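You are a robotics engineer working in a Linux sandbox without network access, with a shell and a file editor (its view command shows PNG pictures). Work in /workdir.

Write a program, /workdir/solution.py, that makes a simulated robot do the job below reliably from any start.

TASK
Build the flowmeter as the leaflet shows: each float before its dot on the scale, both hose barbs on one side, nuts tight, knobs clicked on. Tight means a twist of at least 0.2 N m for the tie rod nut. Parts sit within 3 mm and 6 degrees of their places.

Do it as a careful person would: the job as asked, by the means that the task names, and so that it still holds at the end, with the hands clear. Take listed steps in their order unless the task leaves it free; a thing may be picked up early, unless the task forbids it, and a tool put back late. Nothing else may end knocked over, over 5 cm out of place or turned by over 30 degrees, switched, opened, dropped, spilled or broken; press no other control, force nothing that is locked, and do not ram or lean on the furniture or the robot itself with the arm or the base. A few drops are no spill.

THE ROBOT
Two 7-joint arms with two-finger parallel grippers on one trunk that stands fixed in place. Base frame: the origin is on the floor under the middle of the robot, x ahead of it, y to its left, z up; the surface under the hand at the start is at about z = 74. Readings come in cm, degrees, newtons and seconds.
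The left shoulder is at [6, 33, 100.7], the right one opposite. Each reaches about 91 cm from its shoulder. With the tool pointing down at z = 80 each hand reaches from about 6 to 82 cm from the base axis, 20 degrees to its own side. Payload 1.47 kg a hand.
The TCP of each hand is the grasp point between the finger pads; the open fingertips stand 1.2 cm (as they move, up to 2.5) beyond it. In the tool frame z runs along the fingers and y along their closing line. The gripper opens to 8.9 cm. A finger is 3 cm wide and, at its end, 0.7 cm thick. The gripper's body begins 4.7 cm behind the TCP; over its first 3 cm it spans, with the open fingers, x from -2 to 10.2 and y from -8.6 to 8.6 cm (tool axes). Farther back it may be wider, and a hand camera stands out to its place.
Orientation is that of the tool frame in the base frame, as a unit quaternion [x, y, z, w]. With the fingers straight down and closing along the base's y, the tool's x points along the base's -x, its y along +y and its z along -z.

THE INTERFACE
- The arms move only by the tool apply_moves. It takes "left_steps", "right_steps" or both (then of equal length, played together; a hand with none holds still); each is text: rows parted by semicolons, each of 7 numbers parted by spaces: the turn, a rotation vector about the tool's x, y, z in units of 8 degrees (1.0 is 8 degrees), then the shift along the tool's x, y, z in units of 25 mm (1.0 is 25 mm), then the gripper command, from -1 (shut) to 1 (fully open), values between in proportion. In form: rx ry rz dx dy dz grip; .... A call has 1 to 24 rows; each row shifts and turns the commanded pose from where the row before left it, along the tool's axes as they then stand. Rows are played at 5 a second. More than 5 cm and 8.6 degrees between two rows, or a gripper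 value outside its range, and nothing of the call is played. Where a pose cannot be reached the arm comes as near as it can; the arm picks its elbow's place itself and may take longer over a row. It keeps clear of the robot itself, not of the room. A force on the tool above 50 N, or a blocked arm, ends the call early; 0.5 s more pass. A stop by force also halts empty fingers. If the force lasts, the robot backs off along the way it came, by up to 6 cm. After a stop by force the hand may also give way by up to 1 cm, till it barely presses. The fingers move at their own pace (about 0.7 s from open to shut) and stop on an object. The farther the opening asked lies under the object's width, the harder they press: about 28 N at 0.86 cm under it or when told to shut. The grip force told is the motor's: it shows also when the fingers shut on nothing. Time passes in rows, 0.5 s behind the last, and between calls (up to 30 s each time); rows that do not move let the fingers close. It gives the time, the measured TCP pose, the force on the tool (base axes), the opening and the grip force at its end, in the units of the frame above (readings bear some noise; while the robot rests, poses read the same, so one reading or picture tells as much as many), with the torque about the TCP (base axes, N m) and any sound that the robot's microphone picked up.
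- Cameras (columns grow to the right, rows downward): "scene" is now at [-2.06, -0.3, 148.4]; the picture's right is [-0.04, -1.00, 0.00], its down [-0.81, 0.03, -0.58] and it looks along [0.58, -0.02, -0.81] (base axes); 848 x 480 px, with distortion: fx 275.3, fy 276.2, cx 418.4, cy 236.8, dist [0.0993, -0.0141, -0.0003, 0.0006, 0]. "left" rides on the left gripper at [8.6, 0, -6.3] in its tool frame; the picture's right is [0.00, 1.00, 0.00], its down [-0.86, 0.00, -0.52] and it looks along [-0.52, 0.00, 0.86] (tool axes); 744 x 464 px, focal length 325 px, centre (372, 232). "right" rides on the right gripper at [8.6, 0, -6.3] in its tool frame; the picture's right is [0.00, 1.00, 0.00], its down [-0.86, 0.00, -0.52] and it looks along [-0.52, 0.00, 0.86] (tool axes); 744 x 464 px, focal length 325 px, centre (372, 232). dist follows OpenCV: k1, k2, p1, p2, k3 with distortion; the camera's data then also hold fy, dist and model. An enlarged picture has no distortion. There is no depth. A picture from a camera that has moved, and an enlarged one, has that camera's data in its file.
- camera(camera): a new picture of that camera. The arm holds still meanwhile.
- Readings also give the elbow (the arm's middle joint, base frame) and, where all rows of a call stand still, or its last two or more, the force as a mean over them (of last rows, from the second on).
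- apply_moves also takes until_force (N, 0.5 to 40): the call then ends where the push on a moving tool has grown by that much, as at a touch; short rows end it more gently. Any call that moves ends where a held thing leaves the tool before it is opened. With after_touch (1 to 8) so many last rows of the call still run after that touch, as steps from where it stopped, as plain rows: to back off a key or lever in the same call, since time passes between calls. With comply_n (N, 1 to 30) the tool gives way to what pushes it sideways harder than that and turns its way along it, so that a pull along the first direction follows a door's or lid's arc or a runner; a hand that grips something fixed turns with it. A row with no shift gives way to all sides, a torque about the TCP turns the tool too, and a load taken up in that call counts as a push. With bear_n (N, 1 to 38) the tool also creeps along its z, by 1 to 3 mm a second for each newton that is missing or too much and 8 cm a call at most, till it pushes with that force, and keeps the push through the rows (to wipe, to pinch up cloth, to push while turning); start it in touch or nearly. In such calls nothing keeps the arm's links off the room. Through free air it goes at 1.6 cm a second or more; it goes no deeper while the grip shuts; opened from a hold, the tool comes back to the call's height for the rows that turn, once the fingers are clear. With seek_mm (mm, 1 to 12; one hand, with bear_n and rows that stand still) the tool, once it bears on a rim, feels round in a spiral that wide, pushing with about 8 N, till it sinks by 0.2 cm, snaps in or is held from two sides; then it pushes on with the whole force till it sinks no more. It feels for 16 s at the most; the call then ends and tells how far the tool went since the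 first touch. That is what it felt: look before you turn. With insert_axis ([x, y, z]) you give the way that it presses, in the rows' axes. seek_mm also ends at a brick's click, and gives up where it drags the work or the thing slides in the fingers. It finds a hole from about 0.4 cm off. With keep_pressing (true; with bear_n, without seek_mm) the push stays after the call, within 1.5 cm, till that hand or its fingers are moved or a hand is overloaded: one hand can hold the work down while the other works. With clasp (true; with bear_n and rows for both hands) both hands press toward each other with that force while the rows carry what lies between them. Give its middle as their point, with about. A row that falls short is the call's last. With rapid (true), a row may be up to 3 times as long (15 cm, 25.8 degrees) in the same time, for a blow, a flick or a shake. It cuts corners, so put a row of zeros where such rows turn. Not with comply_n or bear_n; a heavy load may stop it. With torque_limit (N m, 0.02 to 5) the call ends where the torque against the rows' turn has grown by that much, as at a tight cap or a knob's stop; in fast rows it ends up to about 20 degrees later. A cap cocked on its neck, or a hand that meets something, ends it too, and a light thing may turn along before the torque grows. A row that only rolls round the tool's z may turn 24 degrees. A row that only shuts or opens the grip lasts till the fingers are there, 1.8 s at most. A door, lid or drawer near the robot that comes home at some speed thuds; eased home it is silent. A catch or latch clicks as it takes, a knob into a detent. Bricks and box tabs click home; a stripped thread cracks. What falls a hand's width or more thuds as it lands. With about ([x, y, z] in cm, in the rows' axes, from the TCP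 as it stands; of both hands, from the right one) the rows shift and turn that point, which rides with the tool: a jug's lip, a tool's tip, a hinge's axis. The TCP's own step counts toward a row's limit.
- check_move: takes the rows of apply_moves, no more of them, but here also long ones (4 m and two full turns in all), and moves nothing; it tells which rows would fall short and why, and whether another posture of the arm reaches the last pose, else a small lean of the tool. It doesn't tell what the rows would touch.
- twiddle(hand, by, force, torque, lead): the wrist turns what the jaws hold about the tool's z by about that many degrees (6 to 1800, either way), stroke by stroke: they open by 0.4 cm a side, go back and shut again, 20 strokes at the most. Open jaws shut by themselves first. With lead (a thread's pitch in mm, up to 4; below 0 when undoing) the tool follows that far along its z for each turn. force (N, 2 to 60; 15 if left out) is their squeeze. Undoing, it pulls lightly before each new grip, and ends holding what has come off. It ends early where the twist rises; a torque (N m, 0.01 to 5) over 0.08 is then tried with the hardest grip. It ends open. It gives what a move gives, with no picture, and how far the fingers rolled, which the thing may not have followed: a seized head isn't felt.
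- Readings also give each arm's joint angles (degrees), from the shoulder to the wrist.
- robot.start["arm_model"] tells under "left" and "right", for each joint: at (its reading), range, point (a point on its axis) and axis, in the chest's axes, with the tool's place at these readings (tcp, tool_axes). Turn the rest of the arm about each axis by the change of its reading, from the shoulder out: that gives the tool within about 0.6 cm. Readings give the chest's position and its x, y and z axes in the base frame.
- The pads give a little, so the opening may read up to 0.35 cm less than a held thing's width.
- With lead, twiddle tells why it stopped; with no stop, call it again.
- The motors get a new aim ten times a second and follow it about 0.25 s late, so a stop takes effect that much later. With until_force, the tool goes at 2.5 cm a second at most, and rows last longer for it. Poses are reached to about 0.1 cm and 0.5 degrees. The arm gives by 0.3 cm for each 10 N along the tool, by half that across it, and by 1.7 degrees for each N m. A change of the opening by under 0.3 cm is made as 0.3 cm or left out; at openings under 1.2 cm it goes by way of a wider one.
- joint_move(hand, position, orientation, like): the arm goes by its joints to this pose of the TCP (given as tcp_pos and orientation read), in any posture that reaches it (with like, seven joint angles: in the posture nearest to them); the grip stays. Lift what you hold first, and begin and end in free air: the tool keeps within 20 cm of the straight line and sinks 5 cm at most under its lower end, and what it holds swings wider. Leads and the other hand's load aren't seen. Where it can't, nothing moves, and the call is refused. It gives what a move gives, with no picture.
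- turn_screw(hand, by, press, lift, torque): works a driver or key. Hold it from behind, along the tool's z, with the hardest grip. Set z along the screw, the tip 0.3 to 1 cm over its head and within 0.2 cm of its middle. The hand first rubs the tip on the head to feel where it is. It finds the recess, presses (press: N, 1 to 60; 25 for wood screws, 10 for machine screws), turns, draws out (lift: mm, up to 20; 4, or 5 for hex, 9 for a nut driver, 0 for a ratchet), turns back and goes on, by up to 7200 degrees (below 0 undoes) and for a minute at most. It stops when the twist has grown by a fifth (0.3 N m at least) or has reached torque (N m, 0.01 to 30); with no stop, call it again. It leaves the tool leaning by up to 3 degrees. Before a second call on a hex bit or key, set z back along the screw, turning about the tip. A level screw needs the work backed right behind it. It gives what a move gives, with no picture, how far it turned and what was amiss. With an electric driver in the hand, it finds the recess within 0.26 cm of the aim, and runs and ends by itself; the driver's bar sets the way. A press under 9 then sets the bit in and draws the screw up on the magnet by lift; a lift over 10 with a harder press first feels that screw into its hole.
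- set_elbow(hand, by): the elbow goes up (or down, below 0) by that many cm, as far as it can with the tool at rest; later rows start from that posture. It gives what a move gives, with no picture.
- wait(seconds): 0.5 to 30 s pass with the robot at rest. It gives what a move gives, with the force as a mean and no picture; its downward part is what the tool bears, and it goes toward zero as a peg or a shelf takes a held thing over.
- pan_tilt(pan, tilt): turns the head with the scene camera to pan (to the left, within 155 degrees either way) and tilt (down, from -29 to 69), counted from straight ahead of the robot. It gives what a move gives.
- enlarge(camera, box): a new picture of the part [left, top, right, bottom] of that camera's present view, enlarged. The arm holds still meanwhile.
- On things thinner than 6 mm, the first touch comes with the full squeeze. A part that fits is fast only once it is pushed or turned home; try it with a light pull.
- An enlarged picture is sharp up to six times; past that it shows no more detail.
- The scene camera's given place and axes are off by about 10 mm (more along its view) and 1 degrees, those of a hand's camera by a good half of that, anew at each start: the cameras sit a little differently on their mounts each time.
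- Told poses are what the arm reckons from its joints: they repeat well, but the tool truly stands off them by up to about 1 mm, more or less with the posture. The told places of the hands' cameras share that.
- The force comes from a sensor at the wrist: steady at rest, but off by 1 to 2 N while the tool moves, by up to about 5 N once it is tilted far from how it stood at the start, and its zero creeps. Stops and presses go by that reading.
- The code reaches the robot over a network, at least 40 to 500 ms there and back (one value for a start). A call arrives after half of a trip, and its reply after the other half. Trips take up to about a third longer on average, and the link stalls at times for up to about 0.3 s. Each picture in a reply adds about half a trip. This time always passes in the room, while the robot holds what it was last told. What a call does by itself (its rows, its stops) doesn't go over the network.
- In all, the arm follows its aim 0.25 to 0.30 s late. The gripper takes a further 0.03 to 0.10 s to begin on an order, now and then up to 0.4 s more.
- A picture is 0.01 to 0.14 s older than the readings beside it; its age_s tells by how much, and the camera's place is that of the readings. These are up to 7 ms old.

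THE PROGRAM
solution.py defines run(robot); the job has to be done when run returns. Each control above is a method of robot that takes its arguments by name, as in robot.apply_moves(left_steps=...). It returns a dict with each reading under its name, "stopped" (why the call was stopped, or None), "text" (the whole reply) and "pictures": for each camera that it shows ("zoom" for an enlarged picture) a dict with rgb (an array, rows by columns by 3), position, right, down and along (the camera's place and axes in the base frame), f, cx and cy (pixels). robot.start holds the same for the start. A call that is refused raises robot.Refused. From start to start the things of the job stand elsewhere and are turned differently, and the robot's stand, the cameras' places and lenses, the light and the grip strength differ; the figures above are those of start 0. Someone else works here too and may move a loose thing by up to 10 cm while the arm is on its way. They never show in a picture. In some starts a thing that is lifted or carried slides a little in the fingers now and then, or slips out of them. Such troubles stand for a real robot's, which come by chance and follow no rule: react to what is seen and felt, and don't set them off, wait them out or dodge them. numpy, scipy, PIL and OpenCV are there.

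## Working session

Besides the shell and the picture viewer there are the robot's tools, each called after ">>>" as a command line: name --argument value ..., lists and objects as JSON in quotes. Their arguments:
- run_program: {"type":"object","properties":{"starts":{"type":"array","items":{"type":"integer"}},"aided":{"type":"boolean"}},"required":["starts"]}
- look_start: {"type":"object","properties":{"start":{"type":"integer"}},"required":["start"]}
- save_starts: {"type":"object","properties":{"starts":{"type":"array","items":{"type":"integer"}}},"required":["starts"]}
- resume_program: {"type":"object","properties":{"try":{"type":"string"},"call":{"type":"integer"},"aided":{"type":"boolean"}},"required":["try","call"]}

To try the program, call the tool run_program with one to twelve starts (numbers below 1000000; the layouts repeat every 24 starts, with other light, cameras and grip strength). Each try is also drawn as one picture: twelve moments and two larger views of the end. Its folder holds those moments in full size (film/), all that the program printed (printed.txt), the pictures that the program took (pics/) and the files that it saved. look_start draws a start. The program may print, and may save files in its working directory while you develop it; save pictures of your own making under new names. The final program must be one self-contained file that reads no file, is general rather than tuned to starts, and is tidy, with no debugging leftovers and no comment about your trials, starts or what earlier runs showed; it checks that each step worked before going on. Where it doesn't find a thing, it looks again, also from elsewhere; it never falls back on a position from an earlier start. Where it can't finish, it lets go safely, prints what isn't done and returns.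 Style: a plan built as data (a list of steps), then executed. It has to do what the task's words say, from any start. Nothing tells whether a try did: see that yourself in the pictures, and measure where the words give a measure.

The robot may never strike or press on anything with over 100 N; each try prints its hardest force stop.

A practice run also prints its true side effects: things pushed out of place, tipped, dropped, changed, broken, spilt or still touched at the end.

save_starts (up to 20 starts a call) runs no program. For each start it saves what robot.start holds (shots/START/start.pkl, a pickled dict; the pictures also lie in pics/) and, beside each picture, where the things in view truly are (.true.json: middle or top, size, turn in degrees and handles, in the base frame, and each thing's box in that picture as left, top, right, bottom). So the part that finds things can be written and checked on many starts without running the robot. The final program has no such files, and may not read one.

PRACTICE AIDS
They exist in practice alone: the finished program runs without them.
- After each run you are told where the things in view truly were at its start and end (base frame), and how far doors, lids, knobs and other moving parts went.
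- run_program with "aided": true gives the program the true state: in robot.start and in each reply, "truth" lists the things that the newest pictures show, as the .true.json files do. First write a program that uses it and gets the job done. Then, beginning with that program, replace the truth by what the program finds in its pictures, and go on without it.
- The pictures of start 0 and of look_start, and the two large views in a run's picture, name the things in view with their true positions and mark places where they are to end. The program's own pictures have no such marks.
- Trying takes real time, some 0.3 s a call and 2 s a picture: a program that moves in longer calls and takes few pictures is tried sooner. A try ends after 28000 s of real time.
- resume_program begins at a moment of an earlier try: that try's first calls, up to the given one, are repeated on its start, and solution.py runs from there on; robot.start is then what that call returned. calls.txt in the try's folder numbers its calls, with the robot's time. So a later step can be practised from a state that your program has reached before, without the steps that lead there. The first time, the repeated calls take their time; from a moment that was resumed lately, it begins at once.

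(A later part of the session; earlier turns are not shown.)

```bash
cd /workdir; cat src/05* src/06*
```

```text
# ---------------------------------------------------------------- the arm's joints

JOINT_MARGIN = 8.0
FULL_STRETCH = 63.5


class Chain:
    """The joints of one arm. Postures are arrays of seven angles; all methods take many at once."""

    def __init__(self, model, chest):
        self.at, self.range = np.array(model["at"]), np.array(model["range"])
        self.points = carry(chest, model["point"])
        self.axes = unit(np.array(model["axis"]) @ chest[:3, :3].T)
        self.tool = chest @ frame(model["tcp"], Rotation.from_matrix(np.transpose(model["tool_axes"])).as_matrix())
        self.shoulder = self.points[0]
        self.cross = np.array([np.cross(np.eye(3), axis) for axis in self.axes])

    def forward(self, postures):
        """The tool's poses, and each joint's point and axis."""
        count = len(postures)
        rotation, offset = np.tile(np.eye(3), (count, 1, 1)), np.zeros((count, 3))
        points, axes = np.empty((count, 7, 3)), np.empty((count, 7, 3))
        angles = np.radians(postures - self.at)[..., None, None]
        for k, cross in enumerate(self.cross):
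            points[:, k], axes[:, k] = rotation @ self.points[k] + offset, rotation @ self.axes[k]
            rotation = rotation @ (np.eye(3) + np.sin(angles[:, k]) * cross + (1 - np.cos(angles[:, k])) * cross @ cross)
            offset = points[:, k] - rotation @ self.points[k]
        poses = np.tile(np.eye(4), (count, 1, 1))
        poses[:, :3, :3], poses[:, :3, 3] = rotation, offset
        return poses @ self.tool, points, axes

    def solve(self, poses, seeds=None):
        """Postures with the elbow up for these poses, and the strain of each: infinite if it is out of reach."""
        poses = np.asarray(poses).reshape(-1, 4, 4)
        if seeds is None:
            away = poses[:, :3, 3] - 20 * poses[:, :3, 2] - self.shoulder
            postures = np.tile([0.0, 10.0, 0.0, 100.0, 0.0, 80.0, 0.0], (len(poses), 1))
            postures[:, 0] = np.degrees(np.arctan2(away[:, 1], away[:, 0])) * np.sign(self.axes[0, 2])
            tool, _, axes = self.forward(postures)
            wanted = poses[:, :3, 0]
            postures[:, 6] = np.degrees(np.arctan2((np.cross(tool[:, :3, 0], wanted) * axes[:, 6]).sum(1),
                                                   (tool[:, :3, 0] * wanted).sum(1)))
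        else:
            postures = np.array(np.broadcast_to(seeds, (len(poses), 7)), float)
        low, high = self.range[:, 0] + JOINT_MARGIN, self.range[:, 1] - JOINT_MARGIN
        for count in range(30):
            tool, points, axes = self.forward(postures)
            error = np.hstack([poses[:, :3, 3] - tool[:, :3, 3], 20 * np.radians(rotation_vector(
                poses[:, :3, :3] @ tool[:, :3, :3].transpose(0, 2, 1)))])
            size = np.linalg.norm(error, axis=1)
            if size.max() < 0.02 and count > 5:
                break
            slopes = np.concatenate([np.cross(axes, tool[:, None, :3, 3] - points), 20 * axes], axis=2)
            back = slopes @ np.linalg.inv(slopes.transpose(0, 2, 1) @ slopes + 2 * np.eye(6))
            pull = -np.radians(postures) * (0, 0, 0.6, 0, 0.15, 0, 0) * (count < 18 and seeds is None)
            wish = error * np.minimum(1, 15 / (size + 1e-9))[:, None] - np.einsum("nji,nj->ni", slopes, pull)
            postures += np.degrees(np.clip(np.einsum("nji,ni->nj", back, wish) + pull, -0.5, 0.5))
            postures[:, 6] = wrap(postures[:, 6])
            postures[:, :6] = np.clip(postures[:, :6], low[:6], high[:6])
        stretch = np.linalg.norm(points[:, 4] - self.shoulder, axis=1)
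        spare = np.minimum(postures - low, high - postures)
        strain = 2 * (np.maximum(stretch - 55, 0) / 8) ** 2 + (np.maximum(1 - spare[:, 3:] / 45, 0) ** 2).sum(1)
        reached = (size < 0.1) & (stretch < FULL_STRETCH) & (spare[:, 6] > 15)
        return postures, np.where(reached, strain + (postures[:, 4] / 90) ** 2, np.inf)


# ---------------------------------------------------------------- planning

SPINS = np.array([turn(Z, angle) for angle in range(0, 360, 15)])
LOOK_HEIGHT = 4.5
PAD_EDGE = np.vstack([grid(spaced(-1.57, 1.57, 0.3), [0], [0]), grid((-1.57, 1.57), [0], spaced(-3, 0, 0.3))])


@dataclass
class Goal:
    """A part is to be let go in one of these poses. It gets there from above, by way of the hover height."""
    poses: np.ndarray
    level: float = TABLE
    rim: float = np.inf
    lean: float = 65.0
    hover: float = 2.5


@dataclass
class Transfer:
    """One hand takes a thing at the pose pick, carries it in the pose hold, and lets it go at the pose place."""
    cost: float
    arm: "Arm"
    thing: Thing
    hold: np.ndarray
    pick: np.ndarray
    place: np.ndarray
    goal: Goal


def spun(kind, pose):
    """The poses that are the same to a part and leave the fingers' closing line level."""
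    poses = pose @ SPINS if kind.round else pose[None]
    return poses[np.abs(poses[:, 2, 1]) < max(0.2, np.abs(poses[:, 2, 1]).min() + 0.01)]


def seat_goal(seat, base):
    pose = base @ shift(*seat.place) @ shift(z=seat.drop)
    return Goal(spun(seat.kind, pose), base[2, 3] + seat.level, seat.rim, seat.lean,
                seat.mouth - seat.place[2] - seat.drop + 2.2)


def lean_of(poses):
    return np.degrees(np.arccos(np.clip(-poses[..., 2, 2], -1, 1)))


def alike(poses, pose, angle):
    """Which of the poses are near that pose and turned from it by less than the angle."""
    return ((np.linalg.norm(poses[:, :3, 3] - pose[:3, 3], axis=1) < 9)
            & (np.linalg.norm(rotation_vector(inverse(pose) @ poses), axis=1) < angle))


class Space:
    """The room that things, the table and the robot's shoulders leave to an arm."""

    def __init__(self, bench, arms, without=()):
        self.things = bench.cloud(without)
        column = cylinder(10, 62, 108).surface(2.5)
        self.cloud = np.vstack([self.things] + [column + arm.chain.shoulder * (1, 1, 0) for arm in arms])

    def gap(self, shape, pose, above=-np.inf, within=3.0):
        """How near a shape comes to anything that is higher than above."""
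        points = self.cloud[(np.linalg.norm(self.cloud - carry(pose, shape.middle), axis=1) < shape.radius + within)
                            & (self.cloud[:, 2] > above)]
        points = (points - pose[:3, 3]) @ pose[:3, :3]
        points = points[np.all((points > shape.low - within) & (points < shape.high + within), axis=1)]
        to_table = carry(pose, shape.corners)[:, 2].min() - TABLE if above < TABLE - 1 else within
        return min(shape.distance(points).min(initial=within), to_table)

    def arm_gap(self, chain, posture):
        """How near the forearm and the wrist come to things or to the table."""
        joints = chain.forward(posture[None])[1][0]
        centres = joints[4] + spaced(0, 1, 0.34)[:, None] * (joints[3] - joints[4])
        to_things = np.linalg.norm(self.things[::5, None] - centres, axis=2).min(initial=20)
        return min(to_things, centres[:, 2].min() - TABLE) - 6.5

    def at_work(self, pose, opening):
        """The hand's least gap where it comes straight down to work. The fingers may come close to what is below."""
        tips = carry(pose, fingers(opening).corners)[:, 2].min()
        return min(self.gap(fingers(opening), pose, above=tips - 0.05), self.gap(BODY, pose) - 0.6)

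    def under_way(self, pose, opening, load):
        """The least gap of the hand and of what it holds."""
        shapes = [(fingers(opening), pose), (BODY, pose)] + ([(load.kind.shape, pose @ load.pose)] if load else [])
        return min(self.gap(shape, at) for shape, at in shapes)


def best_hold(kind, pitch, limits):
    """The hold with that pitch that gets the most of a part between the pads, and that length.

    Each limit (the part's pose, level, rim) keeps the pads above that level within rim of the part's axis.
    """
    pitched = turn(Y, 180 + pitch)
    tips = grid(spaced(-1.6, 1.6, 0.08), [0], spaced(kind.zone[0] - 0.8, kind.zone[1] + 0.6, 0.05))
    edges = tips[:, None] + carry(pitched, PAD_EDGE)
    free = np.ones(len(tips), bool)
    for pose, level, rim in limits:
        free &= ((edges @ pose[2, :3] + pose[2, 3] > level + 0.17) | (np.abs(edges[..., 0]) > rim)).all(1)
    axis = (grid([0], [0], spaced(*kind.zone, 0.05)) - tips[:, None]) @ pitched[:3, :3]
    covered = (np.abs(axis[..., 0]) < 1.35) & (axis[..., 2] < -0.1) & (axis[..., 2] > -3.6)
    lengths = 0.05 * covered.sum(1) * free
    middles = (axis * covered[..., None]).sum(1) / np.maximum(covered.sum(1), 1)[:, None]
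    best = np.argmax(np.minimum(lengths, 1) + 0.3 * lengths - 0.2 * np.abs(middles[:, 0]) + 0.05 * middles[:, 2])
    return inverse(frame(tips[best]) @ pitched @ shift(z=-fingertip(kind.width))), lengths[best]


def grips(thing, goal):
    """The ways to hold a thing for a goal, each as (cost, hold, the hand's poses at the start, those at the goal)."""
    kind, starts = thing.kind, spun(thing.kind, thing.pose)
    if kind in (SCALE, GUARD):
        starts = np.array([thing.pose @ turn(X, roll) for roll in (0, -4.5, 4.5)])
    for flip, pitch in grid((0,) if kind.round else (0, 180), np.arange(-180, 180, 7.5)):
        facing = turn(Z, flip) @ turn(Y, 180 + pitch)
        begin, end = starts[lean_of(starts @ facing) < 65], goal.poses[lean_of(goal.poses @ facing) < goal.lean]
        if not len(begin) or not len(end):
            continue
        hold, length = best_hold(kind, pitch, [(begin[0] @ turn(Z, flip), TABLE, np.inf),
                                               (end[0] @ turn(Z, flip), goal.level, goal.rim)])
        for offset in kind.offsets if length > 0.45 else ():
            held = hold @ turn(Z, flip) @ shift(-offset)
            if BODY.distance(carry(held, kind.shape.cloud)).min() > 0.5:
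                cost = 2 * max(0, 1 - length) + 0.1 * abs(offset)
                yield cost, held, begin @ inverse(held), end @ inverse(held)


def strains(arm, poses, raised):
    """Postures for these poses and their strain, which is infinite unless the hand can also rise from there."""
    postures, strain = np.zeros((len(poses), 7)), np.full(len(poses), np.inf)
    near = np.linalg.norm(poses[:, :3, 3] - 24.7 * poses[:, :3, 2] - arm.chain.shoulder, axis=1) < FULL_STRETCH + 8
    if near.any():
        postures[near], low = arm.chain.solve(poses[near])
        strain[near] = (low + arm.chain.solve(shift(z=raised) @ poses[near], postures[near])[1]) / 2
    return postures, strain


def cheapest(space, arm, poses, postures, costs, opening, bound):
    """The best of these poses once the room for the hand is counted, as (cost, pose)."""
    best = (bound, None)
    for index in np.argsort(costs):
        if costs[index] >= best[0]:
            break
        gap = space.at_work(poses[index], opening)
        cost = costs[index] + 2.5 * max(0, 1.2 - gap) ** 2
        if gap > 0.1 and cost < best[0] and space.arm_gap(arm.chain, postures[index]) > 1.5:
            best = (cost, poses[index])
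    return best


def plan_transfer(bench, arms, thing, goal, shunned=(), bound=25.0):
    """The best way for one hand to bring a thing to a goal, or None. Hand poses near shunned ones cost more."""
    kind, ways, best, options = thing.kind, list(grips(thing, goal)), None, []
    if not ways:
        return None
    space = Space(bench, arms, [thing])
    for arm in arms:
        ends = []
        for column, raised, easy_lean in ((2, LOOK_HEIGHT, 35), (3, goal.hover, 22)):
            poses = np.concatenate([way[column] for way in ways])
            postures, costs = strains(arm, poses, raised)
            costs += (lean_of(poses) / easy_lean) ** 2 + 0.15 * (lean_of(poses) > 3) + 25 * np.abs(poses[:, 2, 1])
            costs += 0.002 * np.abs(postures[:, 6] - arm.posture[6]) + 0.6 * ~alike(poses, arm.aim, 5)
            costs += 2.0 * sum(alike(poses, pose, 35) for pose in shunned)
            cuts = np.cumsum([len(way[column]) for way in ways])[:-1]
            ends.append(zip(*(np.split(values, cuts) for values in (poses, postures, costs))))
        options += [(way[0] + 0.4 * arm.parked, arm, way[1], picks, places) for way, picks, places in zip(ways, *ends)]
    options.sort(key=lambda option: option[0] + option[3][2].min() + option[4][2].min())
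    for cost, arm, hold, picks, places in options:
        if cost + picks[2].min() + places[2].min() >= bound:
            break
        placing, place = cheapest(space, arm, *places, kind.release, bound - cost - picks[2].min())
        if place is not None:
            picking, pick = cheapest(space, arm, *picks, kind.opening, bound - cost - placing)
            if pick is not None:
                bound = cost + placing + picking
                best = Transfer(bound, arm, thing, hold, pick, place, goal)
    return best


def free_spots(bench, arms, thing, toward, keep_out=np.zeros((0, 3))):
    """Bare places where a thing may be put down on its way, the handiest first."""
    spots = GROUND[bench.bare & (bench.inland(GROUND) > 5 + thing.kind.shape.radius)][::7]
    taken = np.vstack([bench.cloud([thing])[::3], keep_out])
    free = cKDTree(taken[:, :2]).query(spots[:, :2])[0] - thing.kind.shape.radius
    costs = 0.3 * np.maximum(0, 9 - free) ** 1.5 + 0.02 * np.linalg.norm(spots - thing.middle, axis=1)
    for point in (thing.middle, toward):
        shoulder = min((arm.chain.shoulder for arm in arms), key=lambda shoulder: np.linalg.norm(shoulder - point))
        costs += ((np.linalg.norm((spots - shoulder)[:, :2], axis=1) - 50) / 12) ** 2
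    costs[free < 2.5] = np.inf
    for _ in range(8):
        if np.isfinite(costs).any():
            spot = spots[np.argmin(costs)]
            costs[np.linalg.norm(spots - spot, axis=1) < 6] = np.inf
            yield spot


def table_goal(kind, stance, spot, heading=None):
    headings = range(0, 360, 30) if stance == 90 and heading is None else [heading or 0]
    return Goal(np.concatenate([spun(kind, resting(kind, stance, *spot[:2], heading)) for heading in headings]))


def plan_detour(bench, arms, thing, goal, shunned=()):
    """A transfer on the table that brings a round part nearer to standing upright, or to a handier place."""
    kind, now = thing.kind, stance_of(thing.pose)
    for stance in sorted({max(0, now - 90), now}):
        for spot in free_spots(bench, arms, thing, goal.poses[0, :3, 3]):
            options = []
            for heading in range(0, 360 if stance == 90 else 1, 45):
                first = plan_transfer(bench, arms, thing, table_goal(kind, stance, spot, heading), shunned)
                if first:
                    was, thing.pose = thing.pose, first.place @ first.hold
                    second = plan_transfer(bench, arms, thing, table_goal(kind, stance - 90, spot) if stance else goal)
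                    thing.pose = was
                    options += [(first.cost + second.cost, first)] if second else []
            if options:
                return min(options, key=lambda option: option[0])[1]
    return None


def plan_route(space, arm, goal, opening):
    """Legs, each a list of poses, that take the hand from where it is to the goal: up, across and down."""
    def gap(pose):
        return space.under_way(pose, opening, arm.load)

    def climb(pose, posture, height):
        """A pose at that height that is reached in a straight line, and its posture."""
        rise, need = max(0.0, height - pose[2, 3]), np.clip(gap(pose) - 0.35, 0.05, 1.2)
        vias = np.array([shift(*offset, rise) @ pose for offset in SIDESTEPS])
        postures, strain = arm.chain.solve(vias, posture)
        for index in np.argsort(strain + np.linalg.norm(SIDESTEPS, axis=1) / 2)[:min(12, np.isfinite(strain).sum())]:
            shares = spaced(0, 1, 1.5 / (apart(pose, vias[index])[0] + 1e-3))[1:]
            if gap(vias[index]) > 2 and all(gap(between(pose, vias[index], share)) > need for share in shares):
                return vias[index], postures[index]
        return None

    end, strain = arm.chain.solve(goal)
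    if np.isinf(strain[0]):
        raise Setback("a pose is out of reach")
    lowest = max(goal[2, 3], arm.aim[2, 3]) if arm.load else TABLE + ROD_TOP + 5
    for height in lowest + np.array([0, 2, 4, 6, 8, 11, 14, 17, 21, 26]):
        up, down = climb(arm.aim, arm.posture, height), climb(goal, end[0], height)
        if not up or not down:
            continue
        postures = up[1] + spaced(0, 1, 3 / (np.abs(down[1] - up[1]).max() + 1))[1:, None] * (down[1] - up[1])
        across = list(arm.chain.forward(postures)[0])[:-1]
        if all(gap(pose) > 2 for pose in across) and all(space.arm_gap(arm.chain, q) > 2 for q in postures[::3]):
            return [[up[0]], across + [down[0]], [goal]]
    raise Setback("there is no free way for the hand")


SIDESTEPS = np.vstack([[0, 0]] + [circle(radius, 0, 100)[0][:, :2] for radius in (3, 6, 10, 15)])
```

```bash
cd /workdir; cat src/07* src/08*
```

```text
# ---------------------------------------------------------------- the arms

class Link:
    """The robot's controls and its latest readings."""

    def __init__(self, robot):
        self.robot, self.readings = robot, dict(robot.start)

    def call(self, control, **arguments):
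        try:
            reply = getattr(self.robot, control)(**arguments)
        except self.robot.Refused as refusal:
            raise Setback(f"{control} was refused: {refusal}") from refusal
        self.readings.update(reply)
        return reply


class Arm:
    """One arm with its gripper and camera. aim and opening are what it was last told; load is what it holds."""

    def __init__(self, link, side):
        self.link, self.side = link, side
        start = link.readings
        self.chain = Chain(start["arm_model"][side],
                           frame(start["chest position"], np.transpose(start["chest axes"])))
        self.aim, self.opening, self.load, self.parked = self.pose, FULL_OPENING, None, False
        self.mount, self.table, self.lens = MOUNT, None, None

    def read(self, name):
        return np.array(self.link.readings[f"{self.side}_{name}"], float)

    @property
    def pose(self):
        return frame(self.read("tcp_pos"), Rotation.from_quat(self.read("orientation")).as_matrix())

    @property
    def posture(self):
        return self.read("joint angles")

    @property
    def width(self):
        return float(self.read("width"))

    def holds(self, kind):
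        """Whether the fingers have stopped on a thing of that kind's width."""
        least = kind.squeeze + 0.04 if kind.squeeze else kind.width - min(0.35, kind.width / 2)
        return least < self.width < kind.width + 0.25

    def play(self, targets, **options):
        """Moves by one row to each target. Tells why it was stopped, if it was."""
        for first in range(0, len(targets), 24):
            rows = []
            for target in targets[first:first + 24]:
                change, self.aim = inverse(self.aim) @ target, target
                row = *rotation_vector(change) / 8, *change[:3, 3] / 2.5, 2 * self.opening / FULL_OPENING - 1
                rows.append(" ".join(f"{number:.6f}" for number in row))
            try:
                stopped = self.link.call("apply_moves", **{f"{self.side}_steps": ";".join(rows)}, **options)["stopped"]
            except Setback:
                self.aim = self.pose
                raise
            if stopped:
                self.aim = self.pose
                return stopped
        return None

    def rows_along(self, poses, step):
        """Evenly spaced targets from the present aim through the poses."""
        poses = [self.aim, *poses]
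        marks = np.cumsum([0] + [max(np.divide(apart(a, b), (step, 8))) + 1e-9 for a, b in zip(poses, poses[1:])])
        places = np.interp(spaced(0, marks[-1], 1)[1:], marks, np.arange(len(poses)))
        return [between(poses[k], poses[k + 1], place - k)
                for place, k in zip(places, np.minimum(places.astype(int), len(poses) - 2))]

    def follow(self, *legs, step=4.5):
        """Moves through free air along legs of poses, with a short halt at each corner."""
        start, targets = self.aim, []
        for leg in legs:
            if len(leg) > 1 or max(apart(self.aim, leg[0])) > 0.01:
                targets += [self.aim] * bool(targets) + self.rows_along(leg, step)
                self.aim = targets[-1]
        self.aim = start
        stopped = self.play(targets)
        distance, angle = apart(self.aim, self.pose)
        if stopped or distance > 0.7 or angle > 3:
            self.aim = self.pose
            raise Setback(f"the {self.side} hand did not arrive: {stopped or 'it fell short'}")

    def rise(self, height, step=1.5):
        self.follow([shift(z=height) @ self.aim], step=step)

    def settle(self, goal, point):
        """Goes to a pose, and trims what is left of the error at a point that rides with the tool."""
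        self.follow([goal], step=1.5)
        for _ in range(3):
            error = carry(goal, point) - carry(self.pose, point)
            if np.linalg.norm(error[:2]) < 0.04:
                break
            self.play([shift(*error[:2]) @ self.aim])

    def feel(self, goal, force, step):
        """Moves until the push on the tool has grown by that force. Tells whether it did."""
        return bool(self.play(self.rows_along([goal], step), until_force=force))

    def grip(self, opening):
        self.opening = opening
        self.play([self.aim])

    def wrench(self):
        """The force on the resting tool, and the moment about the TCP in N cm."""
        self.link.call("wait", seconds=0.5)
        return self.read("mean force"), 100 * self.read("moment")

    def raise_elbow(self):
        """Brings the elbow back up if it has wandered to a side."""
        if abs(self.posture[2]) > 30:
            self.link.call("set_elbow", hand=self.side, by=25)
            self.aim = self.pose

    def heard(self, *words):
        return any(word in line for line in self.link.readings["text"].splitlines() for word in words
                   if line.startswith("heard"))

    def camera_at(self, pose):
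        return Camera(pose @ self.mount, *self.lens)

    def snap(self, point=None, span=None):
        """A picture: the whole of the camera's view, or enlarged to show span cm around a point."""
        if point is None:
            picture = Picture(self.link.call("camera", camera=self.side)["pictures"][self.side], self.table)
            self.table, self.lens = picture.table, (picture.f, picture.centre, picture.size)
            return picture
        camera = self.camera_at(self.pose)
        half = camera.size * np.clip(span * camera.scale(point) / camera.size[1], 1 / 6, 1) / 2
        middle = np.clip(camera.project(point), half, camera.size - half)
        box = [int(round(edge)) for edge in (*(middle - half), *(middle + half))]
        return Picture(self.link.call("enlarge", camera=self.side, box=box)["pictures"]["zoom"], self.table)

    def view_of(self, picture):
        """The view for a picture that has just been taken, with the fingers in its way."""
        return View(picture, self.pose @ self.mount, [(fingers(round(self.width, 2)), self.pose)])

    def look(self, point=None, span=None):
        return self.view_of(self.snap(point, span))

    def calibrate(self):
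        """Finds how the camera sits on the hand from the look of the fingers. Gives a wide view, taken first."""
        wide, pose, width = self.snap(), self.pose, self.width
        self.mount, _ = calibrate([(wide, width)])
        for opening in (3.5, 2.5, 4.5):
            self.grip(opening)
            close = self.snap(carry(self.pose, 1.2 * Z), 5.5)
            self.mount, support = calibrate([(wide, width), (close, self.width)])
            if support > 0.6:
                return View(wide, pose @ self.mount, [(fingers(width), pose)])
        raise Setback(f"the {self.side} camera does not show the fingers clearly")


# ---------------------------------------------------------------- moving about, and looking for things

STOCK = {BASE: 1, LEAFLET: 1, CUP: 3, TUBE: 3, STOP: 3, GUARD: 1, SCALE: 1, BLOCK: 1, NUT: 2, KNOB: 3,
         **{kind: 1 for kind in FLOATS.values()}}
HIGH = TABLE + 32


class Cell:
    """The two arms at the bench. One of them works while the other is parked."""

    def __init__(self, robot):
        self.link = Link(robot)
        self.arms = [Arm(self.link, side) for side in ("left", "right")]
        self.bench = Bench()
        self.ahead = robot.start["head pan, tilt"][0]

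    def travel(self, arm, goal, opening):
        """Takes a hand to a pose by a free way, once the other one is parked."""
        for other in self.arms:
            if other is not arm:
                self.park(other)
        arm.parked = False
        self.move_over(arm, goal, opening)

    def move_over(self, arm, goal, opening):
        space = Space(self.bench, self.arms)
        distance, angle = apart(arm.aim, goal)
        widest = max(opening, arm.opening, key=lambda width: width) if not arm.load else arm.load.kind.width
        if distance < 2.5 and angle < 9 and space.under_way(goal, widest, arm.load) > 0.3:
            arm.opening = opening
            arm.follow([goal], step=1.5)
            return
        arm.raise_elbow()
        up, across, down = plan_route(space, arm, goal, widest)
        arm.opening = opening
        arm.follow(up, across, down)

    def park(self, arm):
        if not arm.parked:
            bearing = self.ahead + 80 * np.sign(arm.chain.shoulder[1])
            spot = flat(*arm.chain.shoulder[:2], HIGH, bearing) @ shift(42) @ turn(X, 180)
            self.move_over(arm, spot, arm.opening)
            arm.parked = True

    def viewpoints(self, arm):
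        """Poses over the table from which the hand's camera looks down."""
        poses = np.array([flat(*arm.chain.shoulder[:2], height, bearing) @ shift(reach) @ turn(Y, -lean) @ turn(X, 180)
                          for bearing, reach, lean, height in grid(range(-120, 121, 15), (28, 40, 52, 64), (10, 40),
                                                                   [HIGH])])
        poses = poses[self.bench.inland(poses[:, :3, 3] + 22 * unit(poses[:, :3, 0] * (1, 1, 0))) > 0]
        return poses[arm.chain.solve(poses)[1] < 1.5] if len(poses) else poses

    def survey(self, done, near=None, views=(), limit=7):
        """Looks at the table from one place after another, most of all near a point, until done() holds."""
        views, cells = list(views), GROUND.reshape(*GROUND_SHAPE, 3)[::4, ::4].reshape(-1, 3)
        for count in range(limit + 1):
            if views:
                self.bench.update(views)
            if done() or count == limit:
                break
            reach = np.min([np.linalg.norm((cells - arm.chain.shoulder)[:, :2], axis=1) for arm in self.arms], axis=0)
            worth = (reach < 88) * np.clip(1 + self.bench.inland(cells) / 12, 0, 1)
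            if near is not None:
                worth *= 0.01 + np.exp(-0.5 * (np.linalg.norm((cells - near)[:, :2], axis=1) / 12) ** 2)
            for view in views:
                seen = view.lookup(view.colours, cells) * (view.scale(cells) > 5)
                worth *= np.select([seen == TAN, seen > 0], [0.05, 0.5], 1)
            options = []
            for arm in self.arms:
                clear = ~arm.camera_at(np.eye(4)).silhouette([(fingers(1.5), np.eye(4))], 10)
                for pose in self.viewpoints(arm):
                    camera = arm.camera_at(pose)
                    gain = worth @ (camera.lookup(clear, cells) * np.clip(camera.scale(cells) - 5, 0, 3))
                    fresh = all(np.linalg.norm(camera.eye - view.eye) > 9 for view in views)
                    options.append((gain * fresh * (1 - 0.2 * arm.parked), arm, pose))
            _, arm, pose = max(options, key=lambda option: option[0], default=(0, None, None))
            if arm is None:
                raise Setback("the table is not in sight")
            self.travel(arm, pose, 1.5)
            views.append(arm.look())
        return done()

    def stocked(self):
        return all(len(self.bench.loose(kind)) >= count for kind, count in STOCK.items())

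    def need(self, kind, near=None):
        """The loose things of a kind, searched for if none is known."""
        if not self.bench.loose(kind) and not self.survey(lambda: bool(self.bench.loose(kind)), near):
            raise Setback(f"no {kind.name} is to be found")
        return self.bench.loose(kind)

    def refit(self, thing, views, doubt=FLAT_DOUBT):
        """Measures a large thing anew in close views. If they do not show it there, it counts as lost."""
        others = [other for other in self.bench.things if thing not in (other, other.on)
                  and np.linalg.norm(other.middle - thing.middle) < 30]
        found = fit([view.behind(placed(others)) for view in views], self.bench.whole(thing), thing.pose, doubt,
                    (0, 0, 0.15, 0.25, 0.25, 0), tries=2)
        log("refit", thing.kind.name, found, inverse(thing.pose) @ found.pose)  # DEV
        if found.support < 0.45 or found.tested < 100:
            thing.lost = True
            raise Setback(f"the {thing.kind.name} is not where it was")
        self.bench.move(thing, found.pose)

    def inspect(self, arm, thing):
        """Measures a thing from above before it is taken."""
        if thing.kind.colour and not thing.on:
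            view = arm.look(thing.middle, 11)
            seen = [(other, hull) for other, hull in self.bench.note_small(view)
                    if other.kind.colour == thing.kind.colour and np.linalg.norm(other.middle - thing.middle) < 4]
            thing, hull = min(seen, key=lambda pair: np.linalg.norm(pair[0].middle - thing.middle),
                              default=(thing, None))
            result = examine(view, thing, hull) if seen else None
            if not result:
                self.bench.things = [other for other in self.bench.things if other is not thing]
                raise Setback(f"the {thing.kind.name} is not where it was")
            log("examine", result[0].name, result[1], result[1].pose)  # DEV
            thing.kind, thing.pose = result[0], result[1].pose
            return thing
        wide = arm.look()
        self.refit(thing.on or thing, [wide])
        if thing.on:
            others = placed(other for other in self.bench.things if other is not thing
                            and thing.on in (other, other.on))
            close = arm.look(carry(thing.pose, thing.kind.shape.high[2] * Z), 6 if thing.kind.round else 12)
            found = fit([wide.behind(others), close.behind(others)], thing.kind.shape, thing.pose,
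                        (0.4, 0.3, 0, 0, 0, 0), (0, 0, 0.05, 1.5, 1, 0.5 * (not thing.kind.round)))
            log("inspect", thing.kind.name, found, inverse(thing.pose) @ found.pose)  # DEV
            if found.support < 0.35:
                self.bench.things.remove(thing)
                raise Setback(f"the {thing.kind.name} is not where it was")
            thing.pose = found.pose
        return thing
```

```bash
cd /workdir; cat src/09* src/10* dev/hooks.py build.py
```

```text
# ---------------------------------------------------------------- taking, placing and fastening

SEARCH = np.vstack([circle(radius, 0, 1)[0][order] for radius, order in
                    ((0.13, [0, 6, 3, 9]), (0.24, [1, 7, 4, 10, 2, 8, 5, 11]))])


class Builder(Cell):
    """The skills that the plan's steps name. Each one checks its work and raises Setback if it has failed."""

    def __init__(self, robot):
        super().__init__(robot)
        self.shunned = []
        self.floats = []

    # -- taking a thing

    def choose(self, things, goal):
        """The best transfer of one of the things to the goal; failing that, one that prepares for it."""
        direct = [plan_transfer(self.bench, self.arms, thing, goal, self.shunned) for thing in things]
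        if any(direct):
            return min(filter(None, direct), key=lambda transfer: transfer.cost)
        for thing in things:
            detour = thing.kind.round and plan_detour(self.bench, self.arms, thing, goal, self.shunned)
            if detour:
                return detour
        raise Setback(f"there is no way to bring the {things[0].kind.name} to its place")

    def fetch(self, things, goal):
        """Takes one of the things for the goal, after a close look at it. Gives the transfer that it has begun."""
        transfer, kind = self.choose(things, goal), things[0].kind
        for _ in range(4):
            arm, looked_from = transfer.arm, transfer.pick
            self.watch = transfer.thing.middle
            self.shunned.append(transfer.pick)
            self.travel(arm, shift(z=LOOK_HEIGHT) @ transfer.pick, kind.opening)
            thing = self.inspect(arm, transfer.thing)
            self.shunned.pop()
            if thing.kind is not kind:
                raise Setback(f"what seemed a {kind.name} is a {thing.kind.name}")
            transfer = self.choose([thing], goal)
            log("plan", transfer)  # DEV
            distance, angle = apart(looked_from, transfer.pick)
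            if transfer.arm is arm and distance < 2.5 and angle < 17:
                self.shunned.append(transfer.pick)
                self.grasp(transfer)
                return transfer
        raise Setback(f"no hold on the {kind.name} is settled on")

    def grasp(self, transfer):
        arm, thing, kind = transfer.arm, transfer.thing, transfer.thing.kind
        arm.follow([shift(z=LOOK_HEIGHT - 1) @ transfer.pick], step=1.5)
        if arm.feel(transfer.pick, 6, 0.4):
            raise Setback(f"the fingers met something on their way down to the {kind.name}")
        arm.settle(transfer.pick, inverse(transfer.pick)[:3] @ np.append(thing.middle, 1))
        arm.grip(kind.squeeze)
        log("grip", kind.name, arm.width, arm.read("gripper_force"), arm.read("force"))  # DEV
        if not arm.holds(kind):
            arm.grip(kind.opening)
            raise Setback(f"the fingers did not close on the {kind.name}")
        hold = inverse(arm.pose) @ transfer.pick @ transfer.hold
        hold[1, 3] = 0
        arm.load = Thing(kind, frame(hold[:3, 3], transfer.hold[:3, :3]))
        self.bench.things.remove(thing)
        arm.rise(kind.rise, step=0.6)
        self.check_load(arm)

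    def check_load(self, arm):
        if not arm.holds(arm.load.kind):
            raise Setback(f"the {arm.load.kind.name} has slipped out of the fingers")

    # -- putting it down

    def measure_hold(self, arm, views):
        """Finds how the load sits in the fingers."""
        kind, pose = arm.load.kind, arm.pose @ arm.load.pose
        pivot = pose @ frame(inverse(arm.load.pose)[:3] @ (0, 0, fingertip(kind.width) - 0.7, 1))
        found = fit(views, kind.shape, pose, (0.3, 0, 0.3, 0, 4, 0), (0, 0.05, 0, 0.7, 0, 0.3 * (not kind.round)), pivot)
        log("hold", kind.name, found, inverse(pose) @ found.pose)  # DEV
        if found.support < 0.4:
            found = fit(views, kind.shape, pose, (1, 0, 1.2, 0, 20, 0), (0, 0.05, 0, 0.7, 0, 0), pivot, tries=5)
            log("hold again", kind.name, found, inverse(pose) @ found.pose)  # DEV
        if found.support < 0.35:
            raise Setback(f"the {kind.name} does not show in the fingers")
        arm.load.pose = inverse(arm.pose) @ found.pose

    def bring(self, transfer, aside=0.0):
        """Carries the load to just above its goal and looks at both. Gives the views, and the load's pose to be."""
        arm, kind, target = transfer.arm, transfer.thing.kind, transfer.place @ transfer.hold
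        self.shunned.append(transfer.place)
        sideways = aside * target[:3, 1] * np.sign(target[:3, 1] @ (arm.chain.shoulder - target[:3, 3]))
        self.travel(arm, shift(*sideways, ) @ shift(z=transfer.goal.hover) @ transfer.place, arm.opening)
        self.check_load(arm)
        near_end = 0 if kind.round else (kind.shape.high[0] - 1) * np.sign(arm.load.pose[0, 0])
        tip = carry(arm.pose @ arm.load.pose, near_end * X)
        views = [arm.look(), arm.look(tip - 0.8 * Z - sideways / 2, 6.5 + aside)]
        self.measure_hold(arm, views)
        return [view.behind([(kind.shape, arm.pose @ arm.load.pose)]) for view in views], target

    def let_go(self, arm, height, **where):
        """Opens the fingers and lifts them clear. Gives the thing as it is thought to stand."""
        kind = arm.load.kind
        thing = Thing(kind, arm.pose @ arm.load.pose, **where)
        arm.load = None
        self.bench.things.append(thing)
        arm.grip(kind.release)
        arm.rise(height, step=0.6)
        return thing

    def set_down(self, transfer):
        """Ends a transfer on the table."""
        arm, kind = transfer.arm, transfer.thing.kind
        _, target = self.bring(transfer)
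        tool = target @ inverse(arm.load.pose)
        arm.follow([shift(z=0.6) @ tool], step=1.5)
        arm.feel(shift(z=-0.3) @ tool, 2.5, 0.08)
        log("set down", kind.name, (arm.pose @ arm.load.pose - target)[:3, 3])  # DEV
        self.let_go(arm, LOOK_HEIGHT - 1)

    def insert(self, arm, seat, target):
        """Feels the load down into its seat, giving way to whatever it lands on."""
        tip, kind = arm.load.pose[:3, 3], seat.kind
        entry = seat.mouth - seat.place[2] - seat.drop
        tool, offset, trials = target @ inverse(arm.load.pose), np.zeros(3), iter(SEARCH)
        for _ in range(12):
            arm.settle(shift(*offset) @ shift(z=entry + 0.4) @ tool, tip)
            force, moment = arm.wrench()
            log("insert from", carry(arm.pose, tip) - target[:3, 3], force)  # DEV
            for _ in range(4):
                short = carry(arm.pose, tip)[2] - target[2, 3] + (0.3 if seat.firm else 0)
                touched = arm.feel(shift(z=-short) @ arm.aim, 4, 0.12)
                error = carry(arm.pose, tip) - target[:3, 3]
                log("  felt", touched, error, arm.read("force") - force, 100 * arm.read("moment") - moment)  # DEV
                self.check_load(arm)
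                if error[2] < seat.slack:
                    return
                push, twist = np.subtract(arm.wrench(), (force, moment))
                log("  wrench", push, twist)  # DEV
                if np.linalg.norm(push[:2]) < 1.0 and error[2] > entry - 0.25:
                    break
                offset = offset + 0.07 * unit(push * (1, 1, 0))
                arm.play([shift(*0.07 * unit(push * (1, 1, 0))) @ arm.aim])
            twist = twist - np.cross(arm.pose[:3, :3] @ tip, push)
            lever = np.cross(Z, twist) @ target[:3, 0] / max(push[2], 1.5)
            if kind in (SCALE, GUARD) and abs(lever) > 2.5:
                offset = offset - 0.13 * np.sign(lever) * target[:3, 0]
            else:
                offset = target[:3, :3] @ next(trials)
        raise Setback(f"the {kind.name} does not go in")

    def place(self, seat):
        """Fetches a part and puts it into its seat. Gives the arm and the part."""
        for _ in range(5):
            base, = self.need(BASE, self.watch)
            goal = seat_goal(seat, base.pose)
            transfer = self.fetch(self.need(seat.kind, self.watch), goal)
            if transfer.goal is goal:
                break
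            self.set_down(transfer)
        else:
            raise Setback(f"the {seat.kind.name} does not come to stand as it should")
        arm, was = transfer.arm, base.pose
        self.watch = base.middle
        views, target = self.bring(transfer, aside=4.0 * (seat.kind is BLOCK))
        self.refit(base, views)
        target = base.pose @ inverse(was) @ target
        if seat.into in (CUP, TUBE):
            target = frame(self.mouth_offset(base, seat, views[1])) @ target
        arm.follow([shift(z=goal.hover) @ target @ inverse(arm.load.pose)], step=1.5)
        self.insert(arm, seat, target)
        return arm, target

    def part_at(self, base, kind, seat):
        return next(thing for thing in self.bench.riders(base)
                    if thing.kind is kind and thing.seat and thing.seat.place[0] == seat.place[0])

    def mouth_offset(self, base, seat, view):
        """How far the mouth of the cup or tube at a seat is off the seat's axis."""
        taker = self.part_at(base, seat.into, seat)
        others = placed(thing for thing in self.bench.things if base in (thing, thing.on) and thing is not taker)
        found = fit([view.behind(others)], taker.kind.shape, taker.pose, (0.3, 0.3, 0, 0, 0, 0))
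        log("mouth", taker.kind.name, found, inverse(taker.pose) @ found.pose)  # DEV
        if found.support < 0.35:
            raise Setback(f"the {taker.kind.name} does not show in its place")
        return (carry(found.pose, taker.kind.shape.high[2] * Z) - carry(base.pose, (*seat.place[:2], seat.mouth))) \
            * (1, 1, 0)

    def verify(self, arm, thing, seat):
        """Checks in a picture that a part sits in its seat, and books it as built in."""
        base, kind = self.bench.one(BASE), thing.kind
        seated = frame(carry(base.pose, seat.place), thing.pose[:3, :3] if kind.round else base.pose[:3, :3])
        if kind.round:
            seated = base.pose @ shift(*seat.place) @ turn(Z, heading_of(base.pose[:3, :3].T @ thing.pose[:3, 0]))
        others = placed(other for other in self.bench.things if base in (other, other.on) and other is not thing)
        top = carry(seated, kind.shape.high[2] * Z)
        view = (arm.look(top, 7) if kind.round else arm.look()).behind(others)
        found = fit([view], kind.shape, seated, (0, 0, 0.9, 0, 0, 0), (0.06, 0.06, 0, 1.5, 1.5, 0.5 * (not kind.round)),
                    pivot=seated)
        distance, angle = apart(seated, found.pose)
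        log("verify", kind.name, found, inverse(seated) @ found.pose)  # DEV
        thing.on, thing.pose = base, seated
        thing.seat = seat
        return found.support > 0.35 and distance < 0.3 and angle < 5

    def install(self, seat):
        arm, _ = self.place(seat)
        thing = self.let_go(arm, 3.0)
        if not self.verify(arm, thing, seat):
            log("NOT VERIFIED")  # DEV

    def screw_on(self, seat):
        arm, target = self.place(seat)
        log("nut hold", arm.load.pose[:3, 3])  # DEV
        for _ in range(6):
            reply = self.link.call("twiddle", hand=arm.side, by=1440, force=20, torque=0.3, lead=1.25)
            arm.aim, arm.opening = arm.pose, arm.width
            log("twiddle", reply["stopped"], extra(reply), (arm.pose @ arm.load.pose - target)[:3, 3])  # DEV
            if reply["stopped"] or "twist" in reply["text"]:
                break
        thing = self.let_go(arm, 3.0)
        if not self.verify(arm, thing, seat):
            log("NOT VERIFIED")  # DEV

    def click_on(self, seat):
        arm, target = self.place(seat)
        thing = self.let_go(arm, 2.5)
        arm.grip(0.0)
        top = carry(target, KNOB.shape.high[2] * Z)
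        press = frame(top, arm.aim[:3, :3]) @ shift(z=-fingertip(0))
        arm.follow([shift(z=0.7) @ press], step=1.0)
        touched = arm.feel(shift(z=-3) @ press, 32, 0.15)
        log("press", touched, extra(self.link.readings), arm.pose[:3, 3] - press[:3, 3], arm.read("force"))  # DEV
        arm.follow([shift(z=2.5) @ press], step=1.0)
        arm.grip(KNOB.release)
        if not self.verify(arm, thing, seat):
            log("NOT VERIFIED")  # DEV

    # -- before and after

    def look_round(self):
        """Calibrates the hands' cameras and finds the things of the job."""
        views = [arm.calibrate() for arm in self.arms]
        self.watch = None
        self.survey(self.stocked, views=views)
        self.need(BASE)

    def stand_back(self):
        for arm in self.arms:
            self.park(arm)


# ---------------------------------------------------------------- the plan

@dataclass
class Step:
    name: str
    skill: callable
    seat: Seat = None


PLAN = [
    Step("look round", Builder.look_round),
    *(Step(f"seal cup {n}", Builder.install, Seat(CUP, (x, 0, FLOOR), DECK, DECK, drop=0.35, firm=False))
      for n, x in enumerate(COLUMNS, 1)),
    *(Step(f"flow tube {n}", Builder.install, Seat(TUBE, (x, 0, 2.6), 4.5, 4.5, into=CUP))
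      for n, x in enumerate(COLUMNS, 1)),
    *(Step(f"float {n}", Builder.install, Seat(kind, (x, 0, 5.2), 13.1, 13.1, 1.15, TUBE, 7.3, 50, firm=False))
      for n, (kind, x) in enumerate(zip(FLOATS.values(), COLUMNS), 1)),
    *(Step(f"float stop {n}", Builder.install, Seat(STOP, (x, 0, 12.4), 13.1, 13.1, 1.15, TUBE))
      for n, x in enumerate(COLUMNS, 1)),
    Step("tube guard", Builder.install, Seat(GUARD, (0, -SLOT, FLOOR), DECK, DECK)),
    Step("scale plate", Builder.install, Seat(SCALE, (0, SLOT, FLOOR), DECK, DECK)),
    Step("valve block", Builder.install, Seat(BLOCK, (0, 0, SHOULDER), ROD_TOP, SHOULDER)),
    *(Step(f"nut {n}", Builder.screw_on, Seat(NUT, (x, 0, 15.7), ROD_TOP, ROD_TOP, drop=0.7, lean=1))
      for n, x in enumerate(RODS, 1)),
    *(Step(f"knob {n}", Builder.click_on, Seat(KNOB, (x, 0, 16.2), 17.1, 16.5, into=BLOCK, drop=0.3, lean=25))
      for n, x in enumerate(COLUMNS, 1)),
    Step("stand back", Builder.stand_back),
]


def run(robot):
    builder = Builder(robot)
    steps = begin(builder, PLAN)  # DEV
    for step in steps:
        for attempt in range(3):
            try:
                mark(builder, step)  # DEV
                step.skill(builder, *[step.seat] * bool(step.seat))
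                builder.shunned = []
                break
            except Setback as setback:
                print(f"{step.name}: {setback}")
                if any(arm.load for arm in builder.arms):
                    return
        else:
            return


# DEV hooks
import pickle, base64, zlib, time
np.set_printoptions(precision=2, suppress=True, linewidth=200)
_B = [None]; _REC = []
def extra(reply):
    return [l[:200] for l in reply['text'].split('\n') if l and not l.startswith(('left', 'right', 'time_s', 'chest', 'head pan'))]
def _fmt(a):
    if isinstance(a, Fit): return 'sup %.2f/%d' % (a.support, a.tested)
    if isinstance(a, Transfer): return '%s %s cost %.1f lean %.0f/%.0f pick %s hdg %.0f/%.0f hold %s to %s' % (a.arm.side, a.thing.kind.name, a.cost, lean_of(a.pick), lean_of(a.place), a.pick[:3, 3], heading_of(a.pick[:3, 0]), heading_of(a.place[:3, 0]), a.hold[:3, 3], a.place[:3, 3])
    if isinstance(a, np.ndarray) and a.shape == (4, 4): return '%s rot %s' % (a[:3, 3], rotation_vector(a).round(1))
    return str(a)
def log(*a):
    b = _B[0]
    print('   [%d %.0fs]' % (len(_REC), b.link.readings['time_s']) if b else '', *map(_fmt, a))
_KINDS = {k.name: k for k in SMALL + LARGE + [TUBE, SCALE, GUARD]}
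def _dump(b):
    T = b.bench.things; seats = [s.seat for s in PLAN]
    ix = lambda t: next((k for k, o in enumerate(T) if o is t), None)
    return dict(calls=len(_REC), things=[(t.kind.name, t.pose, ix(t.on), next((k for k, s in enumerate(seats) if s is t.seat), None) if t.seat else None, t.lost) for t in T],
                bare=np.packbits(b.bench.bare), rim=b.bench.rim, floats=[k.name for k in b.floats], ahead=b.ahead,
                arms=[dict(aim=a.aim, opening=a.opening, parked=a.parked, mount=a.mount, table=a.table, lens=a.lens) for a in b.arms])
def _load(b, d):
    T = [Thing(_KINDS[n], p, None, None if s is None else PLAN[s].seat, l) for n, p, o, s, l in d['things']]
    for t, e in zip(T, d['things']): t.on = None if e[2] is None else T[e[2]]
    b.bench.things = T; b.bench.bare = np.unpackbits(d['bare'])[:len(GROUND)] > 0; b.bench.rim = d['rim']; b.floats = [_KINDS[n] for n in d['floats']]; b.ahead = d['ahead']; b.watch = None
    for a, e in zip(b.arms, d['arms']): a.__dict__.update(e)
_STATES = {}
def mark(b, step):
    if step.name not in _STATES:
        _STATES[step.name] = _dump(b)
        print('== %s  call %d  t %.0f' % (step.name, len(_REC), b.link.readings['time_s']))
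_call = Link.call
def _rec_call(self, control, **kw):
    r = _call(self, control, **kw)
    e = {k: v for k, v in r.items() if k not in ('pictures', 'arm_model')}
    e['pictures'] = {c: {**{k: v for k, v in p.items() if k != 'rgb'}, 'sum': int(np.asarray(p['rgb'], np.int64).sum())} for c, p in r.get('pictures', {}).items()}
    _REC.append(dict(control=control, kw=kw, reply=e, aims=[a.aim for a in _B[0].arms], mounts=[a.mount for a in _B[0].arms]))
    x = [l for l in extra(r) if control in ('apply_moves', 'set_elbow', 'joint_move') and 'until' not in l]
    if x and (r['stopped'] is None or 'until_force' not in kw or any('heard' in l for l in x)): log('  robot:', r['stopped'], x)
    return r
Link.call = _rec_call
def begin(b, plan):
    _B[0] = b
    if RESUME:
        d = pickle.loads(zlib.decompress(base64.b64decode(RESUME))); _load(b, d)
    names = [s.name for s in plan]
    return [s for s in plan[names.index(FIRST) if FIRST else 0:names.index(LAST) + 1 if LAST else None] if not any(s.name.startswith(k) for k in SKIP)]
_run = run
def run(robot):
    t = time.process_time()
    try:
        _run(robot)
    finally:
        b = _B[0]; _STATES['end'] = _dump(b)
        print('END t %.0f cpu %.0f calls %d' % (b.link.readings['time_s'], time.process_time() - t, len(_REC)))
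        start = {k: v for k, v in robot.start.items() if k != 'pictures'}
        pickle.dump(dict(start=start, calls=_REC, states=_STATES, opts=(RESUME, FIRST, LAST, SKIP)), open('rec.pkl', 'wb'))
"""build.py [final] [first=STEP] [last=STEP] [skip=a,b] [from=RUNDIR]"""
import glob,sys,pickle,base64,zlib,re
o=dict(a.split('=') if '=' in a else (a,1) for a in sys.argv[1:])
s=''.join(open(f).read() for f in sorted(glob.glob('/workdir/src/[0-9]*.py')))
if 'final' in o:
    s=s.replace("    steps = begin(builder, PLAN)  # DEV\n","").replace("for step in steps:","for step in PLAN:").replace("enumerate(steps)","enumerate(PLAN)")
    s=''.join(l for l in s.splitlines(True) if not l.rstrip().endswith('# DEV'))
else:
    res=None
    if 'from' in o:
        d=pickle.load(open(glob.glob('/workdir/runs/'+o['from']+'*/rec.pkl')[0],'rb'))['states'][o['first']]; res=base64.b64encode(zlib.compress(pickle.dumps(d))).decode(); print('resume at call',d['calls'])
    s+=open('/workdir/dev/hooks.py').read()+'RESUME, FIRST, LAST, SKIP = %r, %r, %r, %r\n'%(res,o.get('first'),o.get('last'),[k for k in o.get('skip','').split(',') if k])
open('/workdir/solution.py','w').write(s); compile(s,'s','exec'); print(len(s.splitlines()),'lines')
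```

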